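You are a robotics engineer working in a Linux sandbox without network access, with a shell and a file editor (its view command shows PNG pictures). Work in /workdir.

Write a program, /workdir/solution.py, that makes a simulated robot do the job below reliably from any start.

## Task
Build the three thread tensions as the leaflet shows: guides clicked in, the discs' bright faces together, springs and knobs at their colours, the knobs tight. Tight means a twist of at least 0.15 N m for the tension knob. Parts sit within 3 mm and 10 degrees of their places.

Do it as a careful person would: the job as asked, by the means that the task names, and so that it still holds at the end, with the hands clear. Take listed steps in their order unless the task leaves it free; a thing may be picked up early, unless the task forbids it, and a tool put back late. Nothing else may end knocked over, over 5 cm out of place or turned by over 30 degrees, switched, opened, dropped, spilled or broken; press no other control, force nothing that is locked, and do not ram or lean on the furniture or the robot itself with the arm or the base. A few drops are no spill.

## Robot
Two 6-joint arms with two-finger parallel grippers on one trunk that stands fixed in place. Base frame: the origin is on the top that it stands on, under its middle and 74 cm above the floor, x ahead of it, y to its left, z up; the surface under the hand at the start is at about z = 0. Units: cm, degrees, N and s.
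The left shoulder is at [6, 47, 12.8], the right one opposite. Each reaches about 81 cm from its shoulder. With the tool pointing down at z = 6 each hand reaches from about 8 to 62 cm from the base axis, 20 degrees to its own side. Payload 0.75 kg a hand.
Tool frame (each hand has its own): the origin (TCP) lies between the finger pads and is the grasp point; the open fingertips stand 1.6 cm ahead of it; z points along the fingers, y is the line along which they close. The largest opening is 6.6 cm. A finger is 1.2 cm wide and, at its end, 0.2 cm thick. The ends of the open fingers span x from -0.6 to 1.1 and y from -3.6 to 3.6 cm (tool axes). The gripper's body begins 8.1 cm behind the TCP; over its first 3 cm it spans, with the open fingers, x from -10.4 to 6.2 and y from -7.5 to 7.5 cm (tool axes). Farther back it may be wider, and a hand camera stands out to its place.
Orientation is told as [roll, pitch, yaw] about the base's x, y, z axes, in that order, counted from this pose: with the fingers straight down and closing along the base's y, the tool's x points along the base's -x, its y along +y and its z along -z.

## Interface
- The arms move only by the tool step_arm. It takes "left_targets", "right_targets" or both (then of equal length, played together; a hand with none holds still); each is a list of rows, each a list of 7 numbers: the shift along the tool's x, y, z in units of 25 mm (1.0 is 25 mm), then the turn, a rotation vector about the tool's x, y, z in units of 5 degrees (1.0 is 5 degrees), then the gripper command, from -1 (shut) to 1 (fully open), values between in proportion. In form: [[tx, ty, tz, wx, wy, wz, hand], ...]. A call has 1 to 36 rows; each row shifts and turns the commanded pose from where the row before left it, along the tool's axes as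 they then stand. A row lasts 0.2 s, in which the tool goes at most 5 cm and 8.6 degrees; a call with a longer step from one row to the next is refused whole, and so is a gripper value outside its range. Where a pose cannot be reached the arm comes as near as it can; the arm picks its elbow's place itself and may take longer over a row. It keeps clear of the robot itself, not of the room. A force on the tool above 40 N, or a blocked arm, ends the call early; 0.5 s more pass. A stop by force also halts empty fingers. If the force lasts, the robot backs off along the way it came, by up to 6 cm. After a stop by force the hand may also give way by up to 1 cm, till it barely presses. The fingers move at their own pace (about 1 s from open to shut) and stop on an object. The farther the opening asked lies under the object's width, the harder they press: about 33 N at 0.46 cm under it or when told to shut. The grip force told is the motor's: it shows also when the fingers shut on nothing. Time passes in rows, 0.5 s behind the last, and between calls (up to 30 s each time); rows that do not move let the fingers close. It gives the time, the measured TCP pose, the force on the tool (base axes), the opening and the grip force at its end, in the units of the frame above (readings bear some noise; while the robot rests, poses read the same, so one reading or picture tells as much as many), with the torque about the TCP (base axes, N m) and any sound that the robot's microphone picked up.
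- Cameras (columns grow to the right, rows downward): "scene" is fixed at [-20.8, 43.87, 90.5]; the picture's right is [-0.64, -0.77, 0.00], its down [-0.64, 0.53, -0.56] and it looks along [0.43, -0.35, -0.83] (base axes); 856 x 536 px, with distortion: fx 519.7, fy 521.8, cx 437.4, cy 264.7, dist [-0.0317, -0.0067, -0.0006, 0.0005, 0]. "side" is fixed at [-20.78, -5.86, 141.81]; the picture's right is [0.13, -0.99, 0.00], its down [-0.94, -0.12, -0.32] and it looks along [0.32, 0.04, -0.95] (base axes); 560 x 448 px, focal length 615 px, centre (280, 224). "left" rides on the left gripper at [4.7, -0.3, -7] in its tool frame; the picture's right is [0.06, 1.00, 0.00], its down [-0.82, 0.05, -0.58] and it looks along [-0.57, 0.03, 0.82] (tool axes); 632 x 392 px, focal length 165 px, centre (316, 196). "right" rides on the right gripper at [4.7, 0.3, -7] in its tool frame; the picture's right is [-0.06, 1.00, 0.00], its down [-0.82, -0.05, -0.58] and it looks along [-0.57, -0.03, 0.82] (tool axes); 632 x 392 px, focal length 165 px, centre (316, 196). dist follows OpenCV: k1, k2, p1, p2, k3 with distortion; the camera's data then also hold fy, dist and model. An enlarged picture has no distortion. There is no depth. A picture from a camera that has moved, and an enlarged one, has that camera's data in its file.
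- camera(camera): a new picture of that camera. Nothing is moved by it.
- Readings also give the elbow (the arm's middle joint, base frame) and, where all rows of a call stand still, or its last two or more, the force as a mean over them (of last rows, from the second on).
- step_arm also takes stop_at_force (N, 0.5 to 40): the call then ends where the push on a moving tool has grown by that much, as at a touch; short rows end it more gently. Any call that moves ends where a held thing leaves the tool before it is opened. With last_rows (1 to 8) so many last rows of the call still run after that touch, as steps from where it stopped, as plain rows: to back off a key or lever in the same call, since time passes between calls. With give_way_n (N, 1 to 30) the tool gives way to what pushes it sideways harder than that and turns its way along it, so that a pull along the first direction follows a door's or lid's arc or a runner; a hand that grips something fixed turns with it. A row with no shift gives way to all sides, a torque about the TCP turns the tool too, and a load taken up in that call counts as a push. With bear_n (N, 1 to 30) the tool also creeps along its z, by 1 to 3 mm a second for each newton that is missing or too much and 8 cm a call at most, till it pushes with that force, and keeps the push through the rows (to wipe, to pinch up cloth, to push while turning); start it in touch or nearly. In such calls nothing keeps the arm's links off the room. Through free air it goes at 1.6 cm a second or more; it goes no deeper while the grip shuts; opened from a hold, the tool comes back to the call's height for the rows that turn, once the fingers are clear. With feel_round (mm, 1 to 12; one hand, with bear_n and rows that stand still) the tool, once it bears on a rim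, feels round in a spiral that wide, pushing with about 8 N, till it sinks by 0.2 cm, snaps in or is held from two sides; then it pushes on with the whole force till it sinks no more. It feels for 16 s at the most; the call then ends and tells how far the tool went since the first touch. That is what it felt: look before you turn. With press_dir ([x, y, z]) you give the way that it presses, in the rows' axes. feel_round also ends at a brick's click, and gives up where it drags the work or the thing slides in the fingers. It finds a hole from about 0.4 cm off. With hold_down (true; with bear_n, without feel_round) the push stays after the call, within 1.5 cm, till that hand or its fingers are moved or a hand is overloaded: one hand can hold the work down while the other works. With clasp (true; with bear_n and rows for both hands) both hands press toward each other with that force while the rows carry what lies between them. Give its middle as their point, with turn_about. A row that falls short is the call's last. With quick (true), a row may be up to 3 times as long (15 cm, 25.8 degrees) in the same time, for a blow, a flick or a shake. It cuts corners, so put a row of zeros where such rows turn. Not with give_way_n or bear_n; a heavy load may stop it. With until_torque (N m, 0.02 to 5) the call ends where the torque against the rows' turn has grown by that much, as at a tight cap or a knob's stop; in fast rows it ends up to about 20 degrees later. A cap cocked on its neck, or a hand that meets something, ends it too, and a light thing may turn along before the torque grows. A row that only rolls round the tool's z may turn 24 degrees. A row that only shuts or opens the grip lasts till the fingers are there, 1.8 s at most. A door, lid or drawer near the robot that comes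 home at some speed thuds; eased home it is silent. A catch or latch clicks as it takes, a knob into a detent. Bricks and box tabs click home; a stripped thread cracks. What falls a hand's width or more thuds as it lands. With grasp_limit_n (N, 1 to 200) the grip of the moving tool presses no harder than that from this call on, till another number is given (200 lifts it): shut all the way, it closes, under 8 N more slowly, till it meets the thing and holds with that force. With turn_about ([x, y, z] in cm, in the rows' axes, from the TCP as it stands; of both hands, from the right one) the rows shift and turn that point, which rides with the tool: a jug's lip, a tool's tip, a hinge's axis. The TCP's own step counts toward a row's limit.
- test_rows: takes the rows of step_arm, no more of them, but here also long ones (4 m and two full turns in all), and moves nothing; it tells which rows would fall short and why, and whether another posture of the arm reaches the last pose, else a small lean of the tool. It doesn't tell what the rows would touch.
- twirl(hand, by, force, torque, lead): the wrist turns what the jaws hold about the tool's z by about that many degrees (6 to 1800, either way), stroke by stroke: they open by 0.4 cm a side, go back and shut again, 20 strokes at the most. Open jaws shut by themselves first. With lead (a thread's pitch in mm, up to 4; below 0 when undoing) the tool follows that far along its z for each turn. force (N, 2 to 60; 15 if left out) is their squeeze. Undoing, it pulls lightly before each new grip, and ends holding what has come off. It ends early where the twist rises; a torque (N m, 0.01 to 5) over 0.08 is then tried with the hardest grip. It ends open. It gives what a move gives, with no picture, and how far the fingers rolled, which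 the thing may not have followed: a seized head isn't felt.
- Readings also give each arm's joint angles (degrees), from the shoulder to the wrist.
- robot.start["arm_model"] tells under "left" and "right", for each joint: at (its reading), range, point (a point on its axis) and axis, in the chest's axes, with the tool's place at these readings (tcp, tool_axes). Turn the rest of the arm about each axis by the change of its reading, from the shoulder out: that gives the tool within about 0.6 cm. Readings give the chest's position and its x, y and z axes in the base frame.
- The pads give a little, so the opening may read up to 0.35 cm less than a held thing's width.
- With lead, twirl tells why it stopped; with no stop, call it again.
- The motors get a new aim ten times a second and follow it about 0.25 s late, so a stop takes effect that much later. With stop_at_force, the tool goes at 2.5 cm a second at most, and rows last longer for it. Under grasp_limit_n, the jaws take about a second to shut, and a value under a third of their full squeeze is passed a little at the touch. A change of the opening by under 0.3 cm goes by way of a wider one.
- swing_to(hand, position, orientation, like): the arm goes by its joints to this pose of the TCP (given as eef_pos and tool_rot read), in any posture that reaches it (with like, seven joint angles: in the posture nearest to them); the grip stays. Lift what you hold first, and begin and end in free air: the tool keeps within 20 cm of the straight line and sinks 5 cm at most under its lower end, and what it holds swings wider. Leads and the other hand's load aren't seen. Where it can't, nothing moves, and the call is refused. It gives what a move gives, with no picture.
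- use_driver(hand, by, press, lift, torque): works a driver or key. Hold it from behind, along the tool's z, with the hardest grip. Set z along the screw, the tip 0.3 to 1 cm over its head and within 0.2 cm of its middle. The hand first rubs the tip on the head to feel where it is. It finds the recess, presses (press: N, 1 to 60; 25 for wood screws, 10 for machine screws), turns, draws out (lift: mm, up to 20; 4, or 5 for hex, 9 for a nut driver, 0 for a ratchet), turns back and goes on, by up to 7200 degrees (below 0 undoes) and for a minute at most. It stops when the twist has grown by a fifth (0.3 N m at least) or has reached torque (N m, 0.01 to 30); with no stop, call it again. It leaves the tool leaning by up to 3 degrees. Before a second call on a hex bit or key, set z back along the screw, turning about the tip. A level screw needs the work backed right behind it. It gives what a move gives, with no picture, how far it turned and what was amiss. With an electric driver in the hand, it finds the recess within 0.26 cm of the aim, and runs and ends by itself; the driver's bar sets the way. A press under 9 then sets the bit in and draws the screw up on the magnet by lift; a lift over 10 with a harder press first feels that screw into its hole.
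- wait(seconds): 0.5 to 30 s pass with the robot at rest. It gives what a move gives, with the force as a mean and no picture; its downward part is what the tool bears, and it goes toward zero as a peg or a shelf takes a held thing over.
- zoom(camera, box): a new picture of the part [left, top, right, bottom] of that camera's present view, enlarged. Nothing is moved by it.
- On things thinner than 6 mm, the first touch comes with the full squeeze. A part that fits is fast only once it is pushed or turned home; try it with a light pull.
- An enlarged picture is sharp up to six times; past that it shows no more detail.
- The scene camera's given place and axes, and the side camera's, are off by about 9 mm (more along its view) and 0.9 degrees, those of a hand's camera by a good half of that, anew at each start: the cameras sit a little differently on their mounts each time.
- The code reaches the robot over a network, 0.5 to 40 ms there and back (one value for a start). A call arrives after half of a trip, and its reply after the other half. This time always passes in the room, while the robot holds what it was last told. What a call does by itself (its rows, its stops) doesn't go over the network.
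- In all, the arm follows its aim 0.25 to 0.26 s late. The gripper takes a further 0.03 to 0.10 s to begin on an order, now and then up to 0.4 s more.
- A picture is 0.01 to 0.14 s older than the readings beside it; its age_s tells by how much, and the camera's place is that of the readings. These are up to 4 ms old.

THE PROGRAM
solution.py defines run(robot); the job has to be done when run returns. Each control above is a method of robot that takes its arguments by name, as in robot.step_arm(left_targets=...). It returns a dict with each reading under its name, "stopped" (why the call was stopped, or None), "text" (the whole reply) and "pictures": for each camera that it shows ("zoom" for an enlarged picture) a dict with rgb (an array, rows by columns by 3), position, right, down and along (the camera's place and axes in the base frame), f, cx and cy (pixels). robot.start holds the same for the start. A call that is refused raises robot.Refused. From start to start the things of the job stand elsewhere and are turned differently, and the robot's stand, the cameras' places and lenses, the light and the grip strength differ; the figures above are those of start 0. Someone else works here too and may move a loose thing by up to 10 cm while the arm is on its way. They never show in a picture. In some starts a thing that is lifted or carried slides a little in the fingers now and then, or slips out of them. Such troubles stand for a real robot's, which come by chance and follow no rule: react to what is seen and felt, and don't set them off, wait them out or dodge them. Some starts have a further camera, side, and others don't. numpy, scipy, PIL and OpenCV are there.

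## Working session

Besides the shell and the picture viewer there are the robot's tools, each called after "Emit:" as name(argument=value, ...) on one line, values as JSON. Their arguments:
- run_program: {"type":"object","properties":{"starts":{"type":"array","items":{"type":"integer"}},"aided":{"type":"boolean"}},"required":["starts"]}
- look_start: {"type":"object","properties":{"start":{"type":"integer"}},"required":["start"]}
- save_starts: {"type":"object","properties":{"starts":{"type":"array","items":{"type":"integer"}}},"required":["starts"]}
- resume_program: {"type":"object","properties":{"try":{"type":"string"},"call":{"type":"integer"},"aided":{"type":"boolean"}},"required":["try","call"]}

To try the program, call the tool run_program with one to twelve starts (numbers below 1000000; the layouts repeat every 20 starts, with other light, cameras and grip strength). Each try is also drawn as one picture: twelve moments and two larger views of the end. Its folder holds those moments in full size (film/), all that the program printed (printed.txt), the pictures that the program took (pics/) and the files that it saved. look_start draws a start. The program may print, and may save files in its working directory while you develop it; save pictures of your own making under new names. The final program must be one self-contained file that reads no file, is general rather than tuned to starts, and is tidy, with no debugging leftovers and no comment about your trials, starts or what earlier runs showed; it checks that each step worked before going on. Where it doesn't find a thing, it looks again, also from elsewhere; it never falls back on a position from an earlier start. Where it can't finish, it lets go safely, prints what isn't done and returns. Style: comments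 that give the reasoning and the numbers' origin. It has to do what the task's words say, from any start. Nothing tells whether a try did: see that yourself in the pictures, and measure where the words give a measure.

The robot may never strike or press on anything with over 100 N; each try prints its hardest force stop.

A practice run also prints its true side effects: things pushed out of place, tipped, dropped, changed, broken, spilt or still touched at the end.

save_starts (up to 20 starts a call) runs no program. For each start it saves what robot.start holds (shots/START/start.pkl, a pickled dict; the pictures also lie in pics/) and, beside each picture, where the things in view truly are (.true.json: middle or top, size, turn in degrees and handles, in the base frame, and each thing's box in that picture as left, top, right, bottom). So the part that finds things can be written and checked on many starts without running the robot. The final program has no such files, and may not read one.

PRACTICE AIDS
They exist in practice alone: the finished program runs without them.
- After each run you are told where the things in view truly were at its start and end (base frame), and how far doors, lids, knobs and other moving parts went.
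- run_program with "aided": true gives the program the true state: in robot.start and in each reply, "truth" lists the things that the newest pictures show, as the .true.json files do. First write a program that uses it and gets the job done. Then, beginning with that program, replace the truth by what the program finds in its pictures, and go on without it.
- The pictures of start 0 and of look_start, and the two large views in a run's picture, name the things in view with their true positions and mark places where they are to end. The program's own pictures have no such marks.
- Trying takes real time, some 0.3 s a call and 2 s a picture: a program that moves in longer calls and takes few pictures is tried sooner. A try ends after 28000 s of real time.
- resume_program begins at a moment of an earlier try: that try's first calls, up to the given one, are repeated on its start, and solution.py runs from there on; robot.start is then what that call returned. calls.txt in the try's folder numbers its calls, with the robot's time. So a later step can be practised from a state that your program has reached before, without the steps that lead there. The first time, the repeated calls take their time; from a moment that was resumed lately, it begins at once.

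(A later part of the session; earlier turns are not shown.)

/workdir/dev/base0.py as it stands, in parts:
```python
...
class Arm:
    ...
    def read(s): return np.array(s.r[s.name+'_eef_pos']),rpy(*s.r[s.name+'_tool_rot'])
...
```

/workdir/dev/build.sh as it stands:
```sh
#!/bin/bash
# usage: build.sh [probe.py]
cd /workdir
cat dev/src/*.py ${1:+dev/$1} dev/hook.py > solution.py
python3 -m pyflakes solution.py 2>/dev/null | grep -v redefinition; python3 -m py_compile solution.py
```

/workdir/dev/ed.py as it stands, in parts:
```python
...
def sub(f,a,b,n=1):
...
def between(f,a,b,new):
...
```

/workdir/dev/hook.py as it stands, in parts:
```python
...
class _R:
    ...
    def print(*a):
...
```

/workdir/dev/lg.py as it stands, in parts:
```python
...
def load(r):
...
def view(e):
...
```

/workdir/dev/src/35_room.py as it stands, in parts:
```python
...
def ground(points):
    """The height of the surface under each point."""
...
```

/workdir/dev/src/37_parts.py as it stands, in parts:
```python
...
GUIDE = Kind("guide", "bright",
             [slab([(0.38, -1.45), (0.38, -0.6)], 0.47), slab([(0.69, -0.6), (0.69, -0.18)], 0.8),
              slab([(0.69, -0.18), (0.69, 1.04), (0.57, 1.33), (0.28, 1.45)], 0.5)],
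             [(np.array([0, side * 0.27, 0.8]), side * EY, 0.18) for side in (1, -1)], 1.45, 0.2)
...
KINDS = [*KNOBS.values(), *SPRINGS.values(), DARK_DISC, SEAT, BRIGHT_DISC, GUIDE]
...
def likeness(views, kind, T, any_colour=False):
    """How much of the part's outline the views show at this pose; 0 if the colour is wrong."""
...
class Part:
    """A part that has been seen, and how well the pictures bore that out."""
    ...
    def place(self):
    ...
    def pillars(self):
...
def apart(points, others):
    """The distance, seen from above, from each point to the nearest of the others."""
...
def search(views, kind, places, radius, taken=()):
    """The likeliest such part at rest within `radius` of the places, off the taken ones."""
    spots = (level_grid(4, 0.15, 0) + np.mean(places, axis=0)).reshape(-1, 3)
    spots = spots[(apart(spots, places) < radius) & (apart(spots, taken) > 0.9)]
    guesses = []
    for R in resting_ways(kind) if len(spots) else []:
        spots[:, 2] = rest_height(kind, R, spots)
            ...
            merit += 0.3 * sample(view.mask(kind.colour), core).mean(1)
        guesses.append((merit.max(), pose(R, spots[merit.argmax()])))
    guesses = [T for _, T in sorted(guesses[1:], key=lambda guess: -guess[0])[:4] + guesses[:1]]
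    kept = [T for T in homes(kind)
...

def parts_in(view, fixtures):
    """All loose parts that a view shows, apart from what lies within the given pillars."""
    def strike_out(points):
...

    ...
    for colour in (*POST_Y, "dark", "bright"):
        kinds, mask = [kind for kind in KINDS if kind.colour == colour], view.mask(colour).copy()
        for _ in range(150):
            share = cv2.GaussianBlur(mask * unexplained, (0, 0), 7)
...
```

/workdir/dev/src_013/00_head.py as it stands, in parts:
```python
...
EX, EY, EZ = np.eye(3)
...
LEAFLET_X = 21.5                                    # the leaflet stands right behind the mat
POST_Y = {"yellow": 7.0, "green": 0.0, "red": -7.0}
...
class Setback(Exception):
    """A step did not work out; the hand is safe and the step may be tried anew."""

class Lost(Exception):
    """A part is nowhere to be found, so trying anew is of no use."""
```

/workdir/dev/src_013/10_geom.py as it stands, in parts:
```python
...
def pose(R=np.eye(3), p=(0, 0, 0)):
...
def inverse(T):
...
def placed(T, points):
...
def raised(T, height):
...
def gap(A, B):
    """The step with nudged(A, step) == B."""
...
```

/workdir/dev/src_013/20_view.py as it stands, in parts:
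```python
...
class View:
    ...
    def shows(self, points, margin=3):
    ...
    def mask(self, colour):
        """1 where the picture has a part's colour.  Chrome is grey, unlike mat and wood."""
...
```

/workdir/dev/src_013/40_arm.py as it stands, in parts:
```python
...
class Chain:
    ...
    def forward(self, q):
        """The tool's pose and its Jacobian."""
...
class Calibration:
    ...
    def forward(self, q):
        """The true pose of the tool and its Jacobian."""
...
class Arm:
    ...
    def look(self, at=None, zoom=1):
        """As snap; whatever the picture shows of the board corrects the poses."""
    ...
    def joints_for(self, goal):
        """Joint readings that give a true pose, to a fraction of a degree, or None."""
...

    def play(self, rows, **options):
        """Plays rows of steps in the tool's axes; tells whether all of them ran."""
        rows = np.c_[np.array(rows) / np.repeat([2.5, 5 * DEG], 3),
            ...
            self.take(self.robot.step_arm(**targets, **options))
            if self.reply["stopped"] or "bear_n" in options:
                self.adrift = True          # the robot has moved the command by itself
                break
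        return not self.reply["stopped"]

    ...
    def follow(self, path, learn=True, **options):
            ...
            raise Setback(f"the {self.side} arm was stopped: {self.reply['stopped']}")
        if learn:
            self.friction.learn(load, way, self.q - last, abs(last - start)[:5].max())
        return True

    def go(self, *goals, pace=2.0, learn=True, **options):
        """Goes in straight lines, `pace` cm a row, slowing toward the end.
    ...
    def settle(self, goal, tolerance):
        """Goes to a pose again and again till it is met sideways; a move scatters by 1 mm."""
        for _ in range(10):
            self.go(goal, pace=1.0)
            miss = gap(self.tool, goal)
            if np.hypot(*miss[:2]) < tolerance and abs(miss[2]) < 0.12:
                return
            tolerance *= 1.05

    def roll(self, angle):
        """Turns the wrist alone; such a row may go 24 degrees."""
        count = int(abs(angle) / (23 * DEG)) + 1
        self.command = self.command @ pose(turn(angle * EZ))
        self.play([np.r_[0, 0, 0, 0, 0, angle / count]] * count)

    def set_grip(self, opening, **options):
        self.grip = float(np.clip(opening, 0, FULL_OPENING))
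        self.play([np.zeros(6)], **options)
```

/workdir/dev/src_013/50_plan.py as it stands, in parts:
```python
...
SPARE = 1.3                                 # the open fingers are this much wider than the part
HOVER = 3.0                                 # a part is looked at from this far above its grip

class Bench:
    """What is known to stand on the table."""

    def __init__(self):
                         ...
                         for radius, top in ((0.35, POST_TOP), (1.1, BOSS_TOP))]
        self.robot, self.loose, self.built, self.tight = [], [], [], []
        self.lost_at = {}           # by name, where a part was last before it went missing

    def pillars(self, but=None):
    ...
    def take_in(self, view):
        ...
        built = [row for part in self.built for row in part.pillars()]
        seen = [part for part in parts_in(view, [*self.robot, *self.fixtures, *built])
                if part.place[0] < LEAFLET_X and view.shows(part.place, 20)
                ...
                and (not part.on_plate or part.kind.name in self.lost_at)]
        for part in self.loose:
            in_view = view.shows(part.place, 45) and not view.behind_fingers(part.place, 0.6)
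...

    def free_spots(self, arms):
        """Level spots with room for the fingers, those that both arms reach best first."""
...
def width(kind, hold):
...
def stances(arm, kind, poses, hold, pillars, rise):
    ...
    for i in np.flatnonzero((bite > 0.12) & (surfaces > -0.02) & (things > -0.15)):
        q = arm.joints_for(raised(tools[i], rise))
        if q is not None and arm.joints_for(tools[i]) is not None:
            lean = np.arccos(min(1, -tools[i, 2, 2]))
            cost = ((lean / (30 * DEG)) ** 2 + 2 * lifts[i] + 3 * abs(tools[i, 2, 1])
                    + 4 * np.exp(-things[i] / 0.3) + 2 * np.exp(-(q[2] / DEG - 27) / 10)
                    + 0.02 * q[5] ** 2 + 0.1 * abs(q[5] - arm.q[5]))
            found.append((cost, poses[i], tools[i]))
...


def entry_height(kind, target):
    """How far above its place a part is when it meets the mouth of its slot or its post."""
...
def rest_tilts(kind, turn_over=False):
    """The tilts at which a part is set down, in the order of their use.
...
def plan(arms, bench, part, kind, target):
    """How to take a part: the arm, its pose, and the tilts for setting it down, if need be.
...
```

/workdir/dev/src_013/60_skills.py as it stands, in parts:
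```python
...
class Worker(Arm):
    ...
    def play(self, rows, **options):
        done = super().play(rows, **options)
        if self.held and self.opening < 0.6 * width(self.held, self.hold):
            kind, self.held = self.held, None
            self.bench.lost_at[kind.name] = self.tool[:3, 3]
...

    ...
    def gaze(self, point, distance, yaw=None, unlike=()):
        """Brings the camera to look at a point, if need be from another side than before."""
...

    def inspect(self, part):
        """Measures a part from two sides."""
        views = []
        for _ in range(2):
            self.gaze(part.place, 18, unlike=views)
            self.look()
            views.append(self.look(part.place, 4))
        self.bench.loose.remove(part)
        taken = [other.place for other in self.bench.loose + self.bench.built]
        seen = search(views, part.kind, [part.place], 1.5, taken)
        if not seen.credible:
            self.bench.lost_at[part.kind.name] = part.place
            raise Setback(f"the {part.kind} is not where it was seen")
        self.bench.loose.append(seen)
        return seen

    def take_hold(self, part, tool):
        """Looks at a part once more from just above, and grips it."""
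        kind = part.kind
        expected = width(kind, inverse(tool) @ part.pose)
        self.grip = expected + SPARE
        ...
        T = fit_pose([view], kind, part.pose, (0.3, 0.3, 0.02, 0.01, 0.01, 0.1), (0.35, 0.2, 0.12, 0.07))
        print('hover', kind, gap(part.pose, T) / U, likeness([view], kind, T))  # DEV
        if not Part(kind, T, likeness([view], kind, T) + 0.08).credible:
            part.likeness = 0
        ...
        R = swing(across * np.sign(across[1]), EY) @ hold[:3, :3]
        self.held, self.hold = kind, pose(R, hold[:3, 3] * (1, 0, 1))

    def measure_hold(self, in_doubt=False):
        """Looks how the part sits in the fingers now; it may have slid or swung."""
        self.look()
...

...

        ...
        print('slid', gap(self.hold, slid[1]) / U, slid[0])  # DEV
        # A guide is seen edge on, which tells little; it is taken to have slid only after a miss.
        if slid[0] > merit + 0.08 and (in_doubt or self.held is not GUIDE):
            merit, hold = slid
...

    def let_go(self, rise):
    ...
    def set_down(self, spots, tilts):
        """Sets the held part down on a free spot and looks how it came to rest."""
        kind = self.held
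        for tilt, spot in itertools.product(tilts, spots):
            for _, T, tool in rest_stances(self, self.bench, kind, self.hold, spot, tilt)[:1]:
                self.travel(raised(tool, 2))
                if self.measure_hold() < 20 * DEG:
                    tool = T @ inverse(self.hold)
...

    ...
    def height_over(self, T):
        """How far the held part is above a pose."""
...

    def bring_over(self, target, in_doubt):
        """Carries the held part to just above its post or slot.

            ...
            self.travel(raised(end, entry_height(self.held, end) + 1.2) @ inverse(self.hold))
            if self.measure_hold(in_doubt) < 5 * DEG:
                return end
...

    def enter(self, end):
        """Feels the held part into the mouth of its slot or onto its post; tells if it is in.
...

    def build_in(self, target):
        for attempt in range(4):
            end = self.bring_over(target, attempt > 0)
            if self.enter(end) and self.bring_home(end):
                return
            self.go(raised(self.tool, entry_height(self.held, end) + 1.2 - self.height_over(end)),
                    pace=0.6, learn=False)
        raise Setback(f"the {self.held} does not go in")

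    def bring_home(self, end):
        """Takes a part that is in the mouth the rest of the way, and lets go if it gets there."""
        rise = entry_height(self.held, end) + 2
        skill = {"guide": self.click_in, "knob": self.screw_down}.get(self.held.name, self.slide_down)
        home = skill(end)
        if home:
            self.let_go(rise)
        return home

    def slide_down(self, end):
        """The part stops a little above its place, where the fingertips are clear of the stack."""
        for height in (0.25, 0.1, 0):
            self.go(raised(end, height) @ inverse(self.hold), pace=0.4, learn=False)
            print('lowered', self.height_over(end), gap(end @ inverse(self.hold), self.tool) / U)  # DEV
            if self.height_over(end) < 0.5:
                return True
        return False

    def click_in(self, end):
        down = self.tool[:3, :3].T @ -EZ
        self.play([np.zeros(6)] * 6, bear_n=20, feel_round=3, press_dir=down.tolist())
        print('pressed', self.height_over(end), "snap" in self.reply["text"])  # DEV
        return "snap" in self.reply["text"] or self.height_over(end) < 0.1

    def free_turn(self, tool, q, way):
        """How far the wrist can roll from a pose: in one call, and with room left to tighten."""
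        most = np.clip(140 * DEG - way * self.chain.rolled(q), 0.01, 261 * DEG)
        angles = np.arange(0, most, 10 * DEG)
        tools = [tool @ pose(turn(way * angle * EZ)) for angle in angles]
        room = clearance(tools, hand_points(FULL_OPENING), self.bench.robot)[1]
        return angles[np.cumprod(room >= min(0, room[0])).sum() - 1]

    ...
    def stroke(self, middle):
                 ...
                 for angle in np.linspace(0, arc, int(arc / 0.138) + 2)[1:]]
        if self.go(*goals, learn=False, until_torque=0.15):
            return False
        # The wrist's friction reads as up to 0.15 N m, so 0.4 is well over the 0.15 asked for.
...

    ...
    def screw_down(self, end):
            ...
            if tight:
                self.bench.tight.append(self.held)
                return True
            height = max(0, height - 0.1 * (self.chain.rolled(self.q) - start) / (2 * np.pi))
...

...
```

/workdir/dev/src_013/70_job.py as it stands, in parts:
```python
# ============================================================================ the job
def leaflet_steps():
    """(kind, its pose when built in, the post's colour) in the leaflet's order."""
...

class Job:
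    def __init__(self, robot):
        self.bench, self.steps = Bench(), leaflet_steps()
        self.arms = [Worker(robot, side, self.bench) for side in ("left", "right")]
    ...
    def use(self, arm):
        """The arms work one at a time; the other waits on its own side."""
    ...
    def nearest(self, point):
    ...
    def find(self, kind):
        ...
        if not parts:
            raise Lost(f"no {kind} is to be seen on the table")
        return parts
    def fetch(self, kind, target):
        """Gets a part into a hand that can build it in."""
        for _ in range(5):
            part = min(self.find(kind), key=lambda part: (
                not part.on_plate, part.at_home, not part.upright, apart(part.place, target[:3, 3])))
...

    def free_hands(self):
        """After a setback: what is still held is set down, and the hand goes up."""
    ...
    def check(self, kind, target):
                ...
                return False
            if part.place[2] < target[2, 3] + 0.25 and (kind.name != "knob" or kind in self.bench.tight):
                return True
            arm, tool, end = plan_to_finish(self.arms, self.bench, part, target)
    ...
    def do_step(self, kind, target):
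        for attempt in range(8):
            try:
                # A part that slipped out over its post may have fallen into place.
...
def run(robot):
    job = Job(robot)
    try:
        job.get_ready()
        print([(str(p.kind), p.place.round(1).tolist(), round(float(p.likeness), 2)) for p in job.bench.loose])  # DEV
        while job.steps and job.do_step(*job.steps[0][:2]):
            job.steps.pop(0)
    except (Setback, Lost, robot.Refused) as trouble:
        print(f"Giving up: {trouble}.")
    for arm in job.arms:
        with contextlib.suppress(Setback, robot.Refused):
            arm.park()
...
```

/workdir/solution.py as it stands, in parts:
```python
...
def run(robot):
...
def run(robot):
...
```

```bash
cd /workdir/dev; cat > t_press.py <<'E'
from lg import *
for r in sorted(sum([glob.glob('/workdir/runs/%s*'%a) for a in sys.argv[1:]],[])):
    r=r.split('/')[-1];L=load(r)
    for n,e in L.items():
        if 'bear_n' not in e['k'] and 'snap' not in e['r']['text']:continue
        side='left' if 'left_targets' in e['k'] else 'right';p=np.array(e['r'][side+'_eef_pos'])
        g=lambda m:[(t['centre'][2],t['tilt']) for t in L[m]['r'].get('truth',[]) if 'guide' in t['name'] and np.linalg.norm(t['centre']-p)<3.5]
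        print(r[-7:],n,side[0],'SNAP' if 'snap' in e['r']['text'] else '----',(re.findall(r'touch: (.*)',e['r']['text'])+[''])[0],'F',e['r'][side+'_ft_force'],'%.1fs'%(e['r']['t']-L[n-1]['r']['t']),'r%.0f'%np.hypot(p[0]-6,abs(p[1]-(47 if side=='left' else -47))),g(n-1),g(n),g(n+1))
E
python3 t_press.py 013; cat pk.py
```

```text
start11 61 r ---- [-0.09, 0.06, -0.74] F [-2.9, -9.7, -1.2] 6.8s r60 [(5.2, 1)] [(4.6, 6)] [(4.6, 0)]
start11 92 r SNAP [-0.06, -0.04, -0.72] F [-1.2, 1.1, -0.1] 6.8s r53 [] [] []
start11 152 l SNAP [0.0, 0.09, -0.65] F [-0.6, 2.6, -1.0] 3.5s r50 [(5.2, 0)] [(4.5, 0)] [(4.5, 0)]
start33 66 r SNAP [-0.06, -0.08, -0.74] F [-2.9, -11.0, -5.4] 6.6s r60 [(5.2, 2)] [(4.5, 0)] [(4.5, 0)]
start33 97 r SNAP [-0.02, 0.0, -0.08] F [-1.4, -6.9, -4.2] 2.9s r54 [(5.0, 0)] [(4.5, 0)] [(4.5, 0)]
start33 125 r SNAP [-0.03, -0.04, -0.08] F [-0.3, 1.4, 1.6] 1.8s r48 [] [] []
start40 99 l SNAP [-0.02, 0.0, -0.09] F [2.0, -3.3, 3.9] 1.9s r35 [(4.9, 1)] [(4.5, 0)] [(4.5, 0)]
start40 127 r SNAP [0.01, -0.01, -0.08] F [-3.5, -12.0, -3.9] 3.1s r61 [(5.1, 0)] [(4.5, 0)] [(4.5, 0)]
start40 157 r SNAP [0.0, 0.01, -0.08] F [0.9, 2.9, 1.9] 2.1s r54 [] [] []
start42 79 r SNAP [-0.05, -0.03, -0.65] F [2.2, 1.4, 1.0] 3.2s r57 [(5.2, 1)] [(4.5, 1)] [(4.5, 0)]
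start42 111 r SNAP [-0.1, 0.03, -0.93] F [-1.3, -2.9, -1.3] 9.5s r52 [] [] []
start42 137 r SNAP [-0.04, -0.02, -0.09] F [-3.7, -3.3, -1.3] 2.5s r46 [(5.1, 1)] [(4.5, 0)] [(4.5, 0)]
start44 67 r SNAP [0.05, -0.05, -0.7] F [-0.5, -1.7, 0.3] 4.1s r52 [(5.2, 1)] [(4.5, 0)] [(4.5, 0)]
start44 94 r SNAP [-0.02, -0.03, -0.08] F [-1.0, 1.0, 0.7] 2.0s r47 [(4.9, 0)] [(4.5, 0)] [(4.5, 0)]
start44 147 r SNAP [-0.01, -0.03, -0.09] F [-1.7, -1.6, -0.9] 1.9s r41 [] [] []
start45 75 r SNAP [-0.02, 0.02, -0.09] F [1.9, 6.6, 2.4] 2.8s r48 [(4.9, 1)] [(4.5, 0)] [(4.5, 0)]
start45 104 r SNAP [-0.09, 0.0, -0.67] F [-0.7, -1.7, -1.6] 2.6s r42 [(5.2, 1)] [(4.5, 0)] [(4.5, 0)]
start46 62 r SNAP [-0.04, -0.01, -0.09] F [1.8, 4.8, 1.7] 3.1s r58 [(5.0, 0)] [(4.5, 0)] [(4.5, 0)]
start46 89 r SNAP [-0.03, -0.01, -0.08] F [1.1, 3.4, 1.6] 2.1s r51 [] [] []
start46 114 r SNAP [-0.01, -0.04, -0.08] F [-1.8, -4.9, -1.9] 2.1s r45 [(5.1, 1)] [(4.5, 0)] [(4.5, 0)]
start49 65 r SNAP [-0.02, -0.04, -0.08] F [0.5, 2.3, 0.4] 2.2s r56 [(4.8, 0)] [(4.5, 0)] [(4.5, 0)]
start49 99 r SNAP [-0.05, -0.06, -0.66] F [-0.7, -0.3, -1.3] 4.6s r50 [(5.2, 0)] [(4.5, 0)] [(4.5, 0)]
start49 127 r SNAP [-0.02, -0.03, -0.08] F [1.1, 1.9, 0.3] 2.1s r43 [] [] []
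start56 69 l ---- [-0.05, 0.0, -0.06] F [1.3, -1.8, 0.8] 2.0s r44 [(4.8, 1)] [(4.5, 0)] [(4.5, 0)]
start56 102 r ---- [0.0, 0.08, -0.79] F [-4.4, -6.8, 0.2] 8.5s r59 [(5.3, 1)] [(4.6, 7)] [(4.6, 0)]
start56 131 r SNAP [-0.02, 0.03, -0.09] F [0.2, -0.1, -0.5] 2.1s r53 [] [] []
start58 65 r SNAP [-0.06, -0.05, -0.73] F [0.0, 0.4, 0.1] 6.8s r54 [(5.2, 1)] [(4.5, 1)] [(4.5, 0)]
start58 118 r SNAP [-0.01, 0.0, -0.09] F [1.2, 6.4, 2.3] 3.0s r49 [] [] []
start58 176 r SNAP [-0.02, -0.06, -0.08] F [1.8, 3.1, 2.6] 1.8s r43 [(4.6, 2)] [(4.5, 1)] [(4.5, 0)]
start59 68 r ---- [0.0, 0.34, -0.87] F [-2.5, -13.2, -3.2] 6.3s r61 [(5.2, 1)] [(4.6, 10)] [(4.6, 0)]
start59 82 l SNAP [-0.02, 0.05, -0.09] F [-1.0, 2.7, 0.0] 1.9s r37 [(4.6, 1)] [(4.5, 0)] [(4.5, 0)]
start59 115 r SNAP [0.0, -0.03, -0.08] F [-1.2, -1.7, -1.2] 2.0s r54 [(4.8, 0)] [(4.5, 0)] [(4.5, 0)]
start59 144 r SNAP [-0.02, 0.07, -0.88] F [2.0, 6.3, 1.4] 3.0s r48 [] [] []
start63 65 l SNAP [-0.02, 0.01, -0.08] F [2.4, -2.8, 1.8] 2.2s r46 [(5.1, 0)] [(4.5, 0)] [(4.5, 0)]
start63 96 r SNAP [-0.02, 0.01, -0.09] F [0.1, -0.5, 0.2] 1.9s r52 [(4.7, 1)] [(4.5, 0)] [(4.5, 0)]
start63 126 r SNAP [-0.04, -0.01, -0.08] F [2.5, 5.8, 3.2] 2.2s r47 [] [] []
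_ls=leaflet_steps
leaflet_steps=lambda:[_ls()[15]]
DEV_T=480;DEV_SETBACKS=2
```

```bash
cd /workdir; python3 - <<'E'
import sys;sys.path.insert(0,'/workdir/dev')
from lg import *
k=load('013_start56')[69]['k']
open('/workdir/solution.py','w').write('def run(robot):\n    for _ in range(3):\n        t=robot.step_arm(**%r)["text"]\n        print([l for l in t.split("\\n") if "heard" in l or "went" in l])\n'%k)
E
```

```text
(no output)
```

Emit:
resume_program(try="013_start56", call=69, aided=true)

```text
start 56: the program ran to its end; ended at 236 s after 3 calls; force stops 0; side effects: tp guide yellow is still touched; picture: runs/017_start56/film.png
truly, at the start (base frame, cm): tension disc middle [26.5, 21.5, 2.3], turned -90.0 degrees; tension disc middle [33.0, 21.5, 2.3], turned -90.0 degrees; spring seat middle [39.5, 21.5, 2.5], turned -90.0 degrees; tension spring middle [39.5, -16.3, 2.9], turned -90.0 degrees; tension disc middle [26.5, 27.3, 2.3], turned -90.0 degrees; tension disc middle [33.0, 27.3, 2.3], turned -90.0 degrees; spring seat middle [39.5, 27.3, 2.5], turned -90.0 degrees; tension spring middle [39.5, -22.1, 2.9], turned -90.0 degrees; tension disc middle [26.5, 33.1, 2.3], turned -90.0 degrees; tension disc middle [33.0, 33.1, 2.3], turned -90.0 degrees; spring seat middle [39.5, 33.1, 2.5], turned -90.0 degrees; tension spring middle [39.5, -10.5, 2.9], turned -90.0 degrees; tension knob middle [32.5, -31.9, 1.1], turned -99.0 degrees; thread guide middle [22.6, -11.9, 2.8], turned -135.0 degrees; tension knob middle [32.5, -10.5, 2.4], turned -90.0 degrees; thread guide middle [19.7, -19.9, 1.5], turned 165.0 degrees
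truly, at the end (base frame, cm): tension disc middle [26.5, 21.5, 2.3], turned -90.0 degrees; tension disc middle [33.0, 21.5, 2.3], turned -90.0 degrees; spring seat middle [39.5, 21.5, 2.5], turned -90.0 degrees; tension spring middle [39.5, -16.3, 2.9], turned -90.0 degrees; tension disc middle [26.5, 27.3, 2.3], turned -90.0 degrees; tension disc middle [33.0, 27.3, 2.3], turned -90.0 degrees; spring seat middle [39.5, 27.3, 2.5], turned -90.0 degrees; tension spring middle [39.5, -22.1, 2.9], turned -90.0 degrees; tension disc middle [26.5, 33.1, 2.3], turned -90.0 degrees; tension disc middle [33.0, 33.1, 2.3], turned -90.0 degrees; spring seat middle [39.5, 33.1, 2.5], turned -90.0 degrees; tension spring middle [39.5, -10.5, 2.9], turned -90.0 degrees; tension knob middle [32.5, -31.9, 1.1], turned -99.0 degrees; thread guide middle [33.8, 12.8, 4.5], turned -89.0 degrees; tension knob middle [32.5, -10.5, 2.4], turned -90.0 degrees; thread guide middle [19.7, -19.9, 1.5], turned 165.0 degrees
['the left tool went since the first touch: [0.0, 0.02, -0.03]', 'heard: snap']
['the left tool went since the first touch: [-0.03, 0.05, -0.08]']
['the left tool went since the first touch: [-0.13, 0.17, -0.04]']
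```

```bash
cd /workdir; cat > /tmp/e.py <<'E'
import sys;sys.path.insert(0,'/workdir/dev')
from ed import *
sub('00_head.py','''

class Lost(Exception):
    """A part is nowhere to be found, so trying anew is of no use."""
''','')
# plausibility
sub('37_parts.py','''        guesses.append((merit.max(), pose(R, spots[merit.argmax()])))
''','''        merit[spots[:, 2] > ground(spots) + np.hypot(kind.radius, kind.half)] = -9     # it would fall
        guesses.append((merit.max(), pose(R, spots[merit.argmax()])))
''')
sub('37_parts.py','''    spots = spots[(apart(spots, places) < radius) & (apart(spots, taken) > 0.9)]
''','''    spots = spots[(apart(spots, places) < radius) & (apart(spots, taken) > 0.9)
                  & (apart(spots, np.outer(list(POST_Y.values()), EY)) > kind.radius)]
''')
# arm
sub('40_arm.py','''    def play(self, rows, **options):
''','''    def foot_room(self, q, opening):
        """The room of the fingertips and of the gripper's body from the arm's own foot.

        The robot stops short where one of them is used up; test_rows gave the distances.
        """
        points = [[(0, y * opening / 2, z) for y in (-1, 0, 1)] for z in (0, -8)]
        tips, body = placed(self.chain.forward(q)[0], points) - self.chain.points[1] * (1, 1, 0)
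        return np.array([np.hypot(*tips.T[:2]).min() - 12.3,
                         np.linalg.norm(body - 2.5 * EZ, axis=1).min() - 16.8])

    def play(self, rows, **options):
''')
sub('40_arm.py','''            if self.reply["stopped"] or "bear_n" in options:
                self.adrift = True          # the robot has moved the command by itself
                break
''','''            if self.reply["stopped"] or "bear_n" in options or "out of reach" in self.reply["text"]:
                self.adrift = True          # the robot has moved the command by itself
                break
''')
sub('40_arm.py','        if learn:\n','        if learn and not self.adrift:\n')
sub('50_plan.py','''                    + 0.02 * q[5] ** 2''','''                    + 5 * np.exp(-arm.foot_room(low, width(kind, hold) + SPARE)).sum()
                    + 0.02 * q[5] ** 2''')
sub('50_plan.py','''        q = arm.joints_for(raised(tools[i], rise))
        if q is not None and arm.joints_for(tools[i]) is not None:
''','''        q, low = arm.joints_for(raised(tools[i], rise)), arm.joints_for(tools[i])
        if q is not None and low is not None:
''')
# bench
s=open('70_job.py').read();i=s.index('def leaflet_steps');j=s.index('class Job');steps=s[i:j];open('70_job.py','w').write(s[:i]+s[j:])
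sub('50_plan.py','class Bench:',steps+'class Bench:')
sub('50_plan.py','''        self.robot, self.loose, self.built, self.tight = [], [], [], []
        self.lost_at = {}           # by name, where a part was last before it went missing
''','''        self.robot, self.loose, self.built, self.steps = [], [], [], leaflet_steps()
        self.fast = False           # whether the part of the present step has clicked or is tight
        self.lost_at = {}           # by name, where a part was last before it went missing
        self.mirages = []           # where a close look has shown a supposed part to be none
''')
sub('50_plan.py','"""What is known to stand on the table."""','"""What is known to stand on the table, and what is left to do."""')
between('50_plan.py','        seen = [part for part in parts_in(view','        for part in self.loose:','''        wanted = [kind for kind in KINDS if any(kind.name == step[0].name for step in self.steps)]
        seen = [part for part in parts_in(view, wanted, [*self.robot, *self.fixtures, *built])
                if part.place[0] < LEAFLET_X and view.shows(part.place, 20)
                and (part.likeness > 0.75 or apart(part.place, self.mirages) > 1.5)
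                # The plate's print looks like many things; only a lost part can be there.
                and (not part.on_plate or part.kind.name in self.lost_at)]
''')
sub('37_parts.py','''def parts_in(view, fixtures):
    """All loose parts that a view shows, apart from what lies within the given pillars."""''','''def parts_in(view, wanted, fixtures):
    """The parts of the wanted kinds that a view shows outside the given pillars."""''')
sub('37_parts.py','''[kind for kind in KINDS if kind.colour == colour], view.mask(colour).copy()
        for _ in range(150):''','''[kind for kind in wanted if kind.colour == colour], view.mask(colour).copy()
        for _ in range(150 if kinds else 0):''')
# skills
sub('60_skills.py','''        done = super().play(rows, **options)
''','''        done = super().play(rows, **options)
        self.bench.fast |= self.held is GUIDE and "snap" in self.reply["text"]
''')
between('60_skills.py','    def inspect(self, part):','    def take_hold','''    def inspect(self, part):
        """Measures a part from two sides; None if it is not there."""
        bench, views = self.bench, []
        for _ in range(2):
            self.gaze(part.place, 18, unlike=views)
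            self.look()
            views.append(self.look(part.place, 4))
        bench.loose.remove(part)
        taken = [other.place for other in bench.loose + bench.built]
        seen = search(views, part.kind, [part.place], 1.5, taken)
        print('inspected', part.kind, part.place, part.likeness, seen.place, seen.likeness)  # DEV
        if seen.credible:
            bench.loose.append(seen)
            return seen
        bench.mirages.append(part.place)
        if not 0 < part.likeness < 0.75:        # it was there, so it has been moved
            bench.lost_at[part.kind.name] = part.place
        return None

''')
sub('60_skills.py','if not Part(kind, T, likeness([view], kind, T) + 0.08).credible:','if not Part(kind, T, likeness([view], kind, T, any_colour=True) + 0.08).credible:')
sub('60_skills.py',"gap(part.pose, T) / U, likeness([view], kind, T))  # DEV","gap(part.pose, T) / U, likeness([view], kind, T, True))  # DEV")
sub('60_skills.py','''        self.held, self.hold = kind, pose(R, hold[:3, 3] * (1, 0, 1))

    def measure_hold(self, in_doubt=False):''','''        self.held, self.hold = kind, pose(R, hold[:3, 3] * (1, 0, 1))
        return np.linalg.norm(miss) < 0.4

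    def measure_hold(self):''')
sub('60_skills.py','''"""Looks at a part once more from just above, and grips it."""''','''"""Looks at a part once more from just above and grips it; tells if it is held as meant."""''')
sub('60_skills.py','''        # A guide is seen edge on, which tells little; it is taken to have slid only after a miss.
        if slid[0] > merit + 0.08 and (in_doubt or self.held is not GUIDE):''','''        if slid[0] > merit + 0.08 and self.held is not GUIDE:   # edge on, a guide shows too little''')
sub('60_skills.py','def bring_over(self, target, in_doubt):','def bring_over(self, target):')
sub('60_skills.py','self.measure_hold(in_doubt)','self.measure_hold()')
between('60_skills.py','    def build_in(self, target):','    def free_turn','''    def build_in(self, target):
        for _ in range(2 if self.held is GUIDE else 3):
            end = self.bring_over(target)
            # A guide may have slid unseen; the press feels for the slot by itself.
            if (self.enter(end) or self.held is GUIDE) and self.bring_home(end):
                return
            self.go(raised(self.tool, entry_height(self.held, end) + 1.2 - self.height_over(end)),
                    pace=0.6, learn=False)
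        raise Setback(f"the {self.held} does not go in")

    def bring_home(self, end):
        """Takes a part that is in the mouth the rest of the way, and lets go if it gets there."""
        rise = entry_height(self.held, end) + 2
        skill = {"guide": self.click_in, "knob": self.screw_down}.get(self.held.name, self.slide_down)
        try:
            home = skill(end)
        except Setback:         # the part may be fast by now, and lifting it would lift the plate
            self.let_go(rise)
            raise
        if home:
            self.let_go(rise)
        return home

    def slide_down(self, end):
        """The part is let go a little above its place, before the fingertips meet the stack."""
        for height in (0.25, 0.1, 0):
            self.go(raised(end, height) @ inverse(self.hold), pace=0.4, learn=False)
            print('lowered', self.height_over(end), gap(end @ inverse(self.hold), self.tool) / U)  # DEV
            if self.height_over(end) < 0.5:
                break
        return self.height_over(end) < 1.0

    def click_in(self, end):
        """Presses a guide down; tells if it is in its slot.  Only a snap counts as clicked in."""
        down = self.tool[:3, :3].T @ -EZ
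        self.play([np.zeros(6)] * 6, bear_n=20, feel_round=3, press_dir=down.tolist())
        print('pressed', self.height_over(end), self.bench.fast)  # DEV
        return self.bench.fast or self.height_over(end) < 0.7

''')
sub('60_skills.py','''        if self.go(*goals, learn=False, until_torque=0.15):
''','''        goals = list(itertools.takewhile(lambda goal: self.joints_for(goal) is not None, goals))
        if not goals or self.go(*goals, learn=False, until_torque=0.15):
''')
sub('60_skills.py','''                self.bench.tight.append(self.held)
''','''                self.bench.fast = True
''')
sub('60_skills.py','''        kind = self.held
        self.let_go(HOVER)
        raise Setback(f"the {kind} does not get tight")''','''        raise Setback(f"the {self.held} does not get tight")''')
# job
s=open('70_job.py').read()
s=s.replace('self.bench, self.steps = Bench(), leaflet_steps()','self.bench = Bench()').replace('self.steps','self.bench.steps').replace('job.steps','steps').replace('    job = Job(robot)\n','    job = Job(robot)\n    steps = job.bench.steps\n').replace('(Setback, Lost, robot.Refused)','(Setback, robot.Refused)')
open('70_job.py','w').write(s)
sub('70_job.py','''            raise Lost(f''','''            self.bench.mirages = []
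            raise Setback(f''')
between('70_job.py','        for _ in range(5):\n            part = min','    def free_hands','''        for _ in range(10):
            part = min(self.find(kind), key=lambda part: (
                not part.on_plate, part.at_home, not part.upright, apart(part.place, target[:3, 3])))
            if not (part.upright and part.likeness > 0.75) or kind is GUIDE or part.on_plate:
                part = self.nearest(part.place).inspect(part)
                if part is None:
                    continue
            arm, tool, tilt = plan(self.arms, self.bench, part, kind, target)
            print('plan', part.kind, part.place, part.pose[:3, 2], part.likeness, arm.side, tool[:3, 2], tilt)  # DEV
            well_held = self.use(arm).take_hold(part, tool)
            self.bench.loose.remove(part)
            arm.go(raised(arm.tool, HOVER), pace=0.6)
            if well_held and tilt is None:
                return arm
            arm.set_down(self.bench.free_spots(self.arms), (tilt or 0, *rest_tilts(kind)))
        raise Setback(f"no {kind} could be taken the right way up")

''')
sub('70_job.py','''            if part.place[2] < target[2, 3] + 0.25 and (kind.name != "knob" or kind in self.bench.tight):''','''            if part.place[2] < target[2, 3] + 0.25 and (
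                    self.bench.fast or kind.name not in ("guide", "knob")):''')
sub('70_job.py','''        for attempt in range(8):
''','''        self.bench.fast = False
        for attempt in range(8):
''')
E
python3 /tmp/e.py; cat dev/t_plan.py; bash dev/build.sh
```

```text
from lg import *
import json,time
class Rb: pass
for s in map(int,sys.argv[1:]):
    th={}
    for f in glob.glob(f'/workdir/shots/{s}/pics/*.true.json'):
        d=json.load(open(f));d=d if isinstance(d,list) else d.get('things',d)
        for t in d: th[(t['name'],tuple(t['centre']))]=t
    sp=max([k[1] for k in th if k[0]=='tension spring'],key=lambda c:c[1]);o=np.array([sp[0]-9.3,sp[1]+16,0])
    r=Rb();r.start=pickle.load(open(f'/workdir/shots/{s}/start.pkl','rb'))
    J=Job(r);B=J.bench;rows=[0]
    def follow(self,path,learn=True,**k): self.q=path[-1];rows[0]+=len(path)+4;return True
    Worker.follow=follow
    for a in J.arms:
        q=a.chain.backward(a.chain.forward(np.array([.3,.2,1,.5,1.2,-2]))[0]);assert abs(q-[.3,.2,1,.5,1.2,-2]).max()<.01,q
        a.calibration.base=pose(p=-o);a.q=a.joints_for(a.down_at(24,47,26));a.parked=True
    B.robot=robot_pillars(pose(p=-o))
    for k in(BRIGHT_DISC,DARK_DISC):B.loose+=[Part(k,T) for T in homes(k)[3*(k is DARK_DISC):][:3]]
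    B.loose+=[Part(SEAT,T) for T in homes(SEAT)]+[Part(k,T) for k,T in zip([SPRINGS[c] for c in('red','yellow','green')],homes(SPRINGS['red']))]
    K=sorted([np.array(k[1])-o for k in th if k[0]=='tension knob'],key=lambda c:c[1])
    tilt=0 if min(abs(K[0][2]-1.1),abs(K[0][2]-2.4))<.1 else 90 if K[0][2]<1.55 else 35
    B.loose+=[Part(KNOBS['yellow'],pose(turn(tilt*DEG*EX),K[0])),Part(KNOBS['green'],pose(p=K[1])),Part(KNOBS['red'],pose(p=(2.3,-21.8,2.4)))]
    rng=np.random.default_rng(s)
    for k in th:
        if k[0]=='thread guide':
            p=np.array(k[1])-o;B.loose.append(Part(GUIDE,pose(turn(rng.uniform(0,6.3)*EZ)@turn((p[2]<1)*96*DEG*EX),p)))
    out=[];t0=time.time()
    for kind,target,post in [J.steps[0]]+J.steps[2:]:
        try:
            part=min([p for p in B.loose if p.kind is kind],key=lambda p:(not p.upright,apart(p.place,target[:3,3])));txt=kind.name[:2]+post[0]+':'
            for _ in range(4):
                arm,tool,tilt=plan(J.arms,B,part,kind,target);J.use(arm);arm.grip=arm.opening=width(kind,inverse(tool)@part.pose)+SPARE;arm.travel(raised(tool,3));B.loose.remove(part)
                arm.held,arm.hold=kind,inverse(tool)@part.pose;arm.grip=0;arm.opening-=SPARE
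                txt+='%s%.0f'%(arm.side[0].upper(),np.arccos(min(1,-tool[2,2]))/DEG)
                if tilt is None:break
                T,tool=next((T,t) for sp in B.free_spots(J.arms) for _,T,t in rest_stances(arm,B,kind,arm.hold,sp,tilt))
                arm.travel(raised(tool,2));arm.held=None;part=Part(kind,T if not 0<tilt<40 else pose(p=T[:3,3]));B.loose.append(part);txt+='>(%.0f,%.0f;%d)'%(*T[:2,3],tilt)
            arm.measure_hold=lambda:0
            if not arm.held:raise Setback("loop")
            m=arm.bring_over(target);arm.held=None;B.built.append(Part(kind,target))
            if kind.name=='knob':txt+='arc%.0f'%(arm.free_turn(arm.tool,1)/DEG)
            out.append(txt+'/%.0f'%(arm.q[2]/DEG))
        except Setback as e:out.append(txt+' !!'+str(e)+str(arm.q/DEG)+str(arm.held))
    print(s,o[:2],'%.0fs rows %d'%(time.time()-t0,rows[0]),' '.join(out),flush=True)
```

```bash
cd /workdir; cat > dev/pg.py <<'E'


_do=Job.do_step
Job.do_step=lambda self,kind,target:kind is GUIDE and _do(self,kind,target)
DEV_T=700;DEV_SETBACKS=5
E
bash dev/build.sh pg.py
```

```text
(no output)
```

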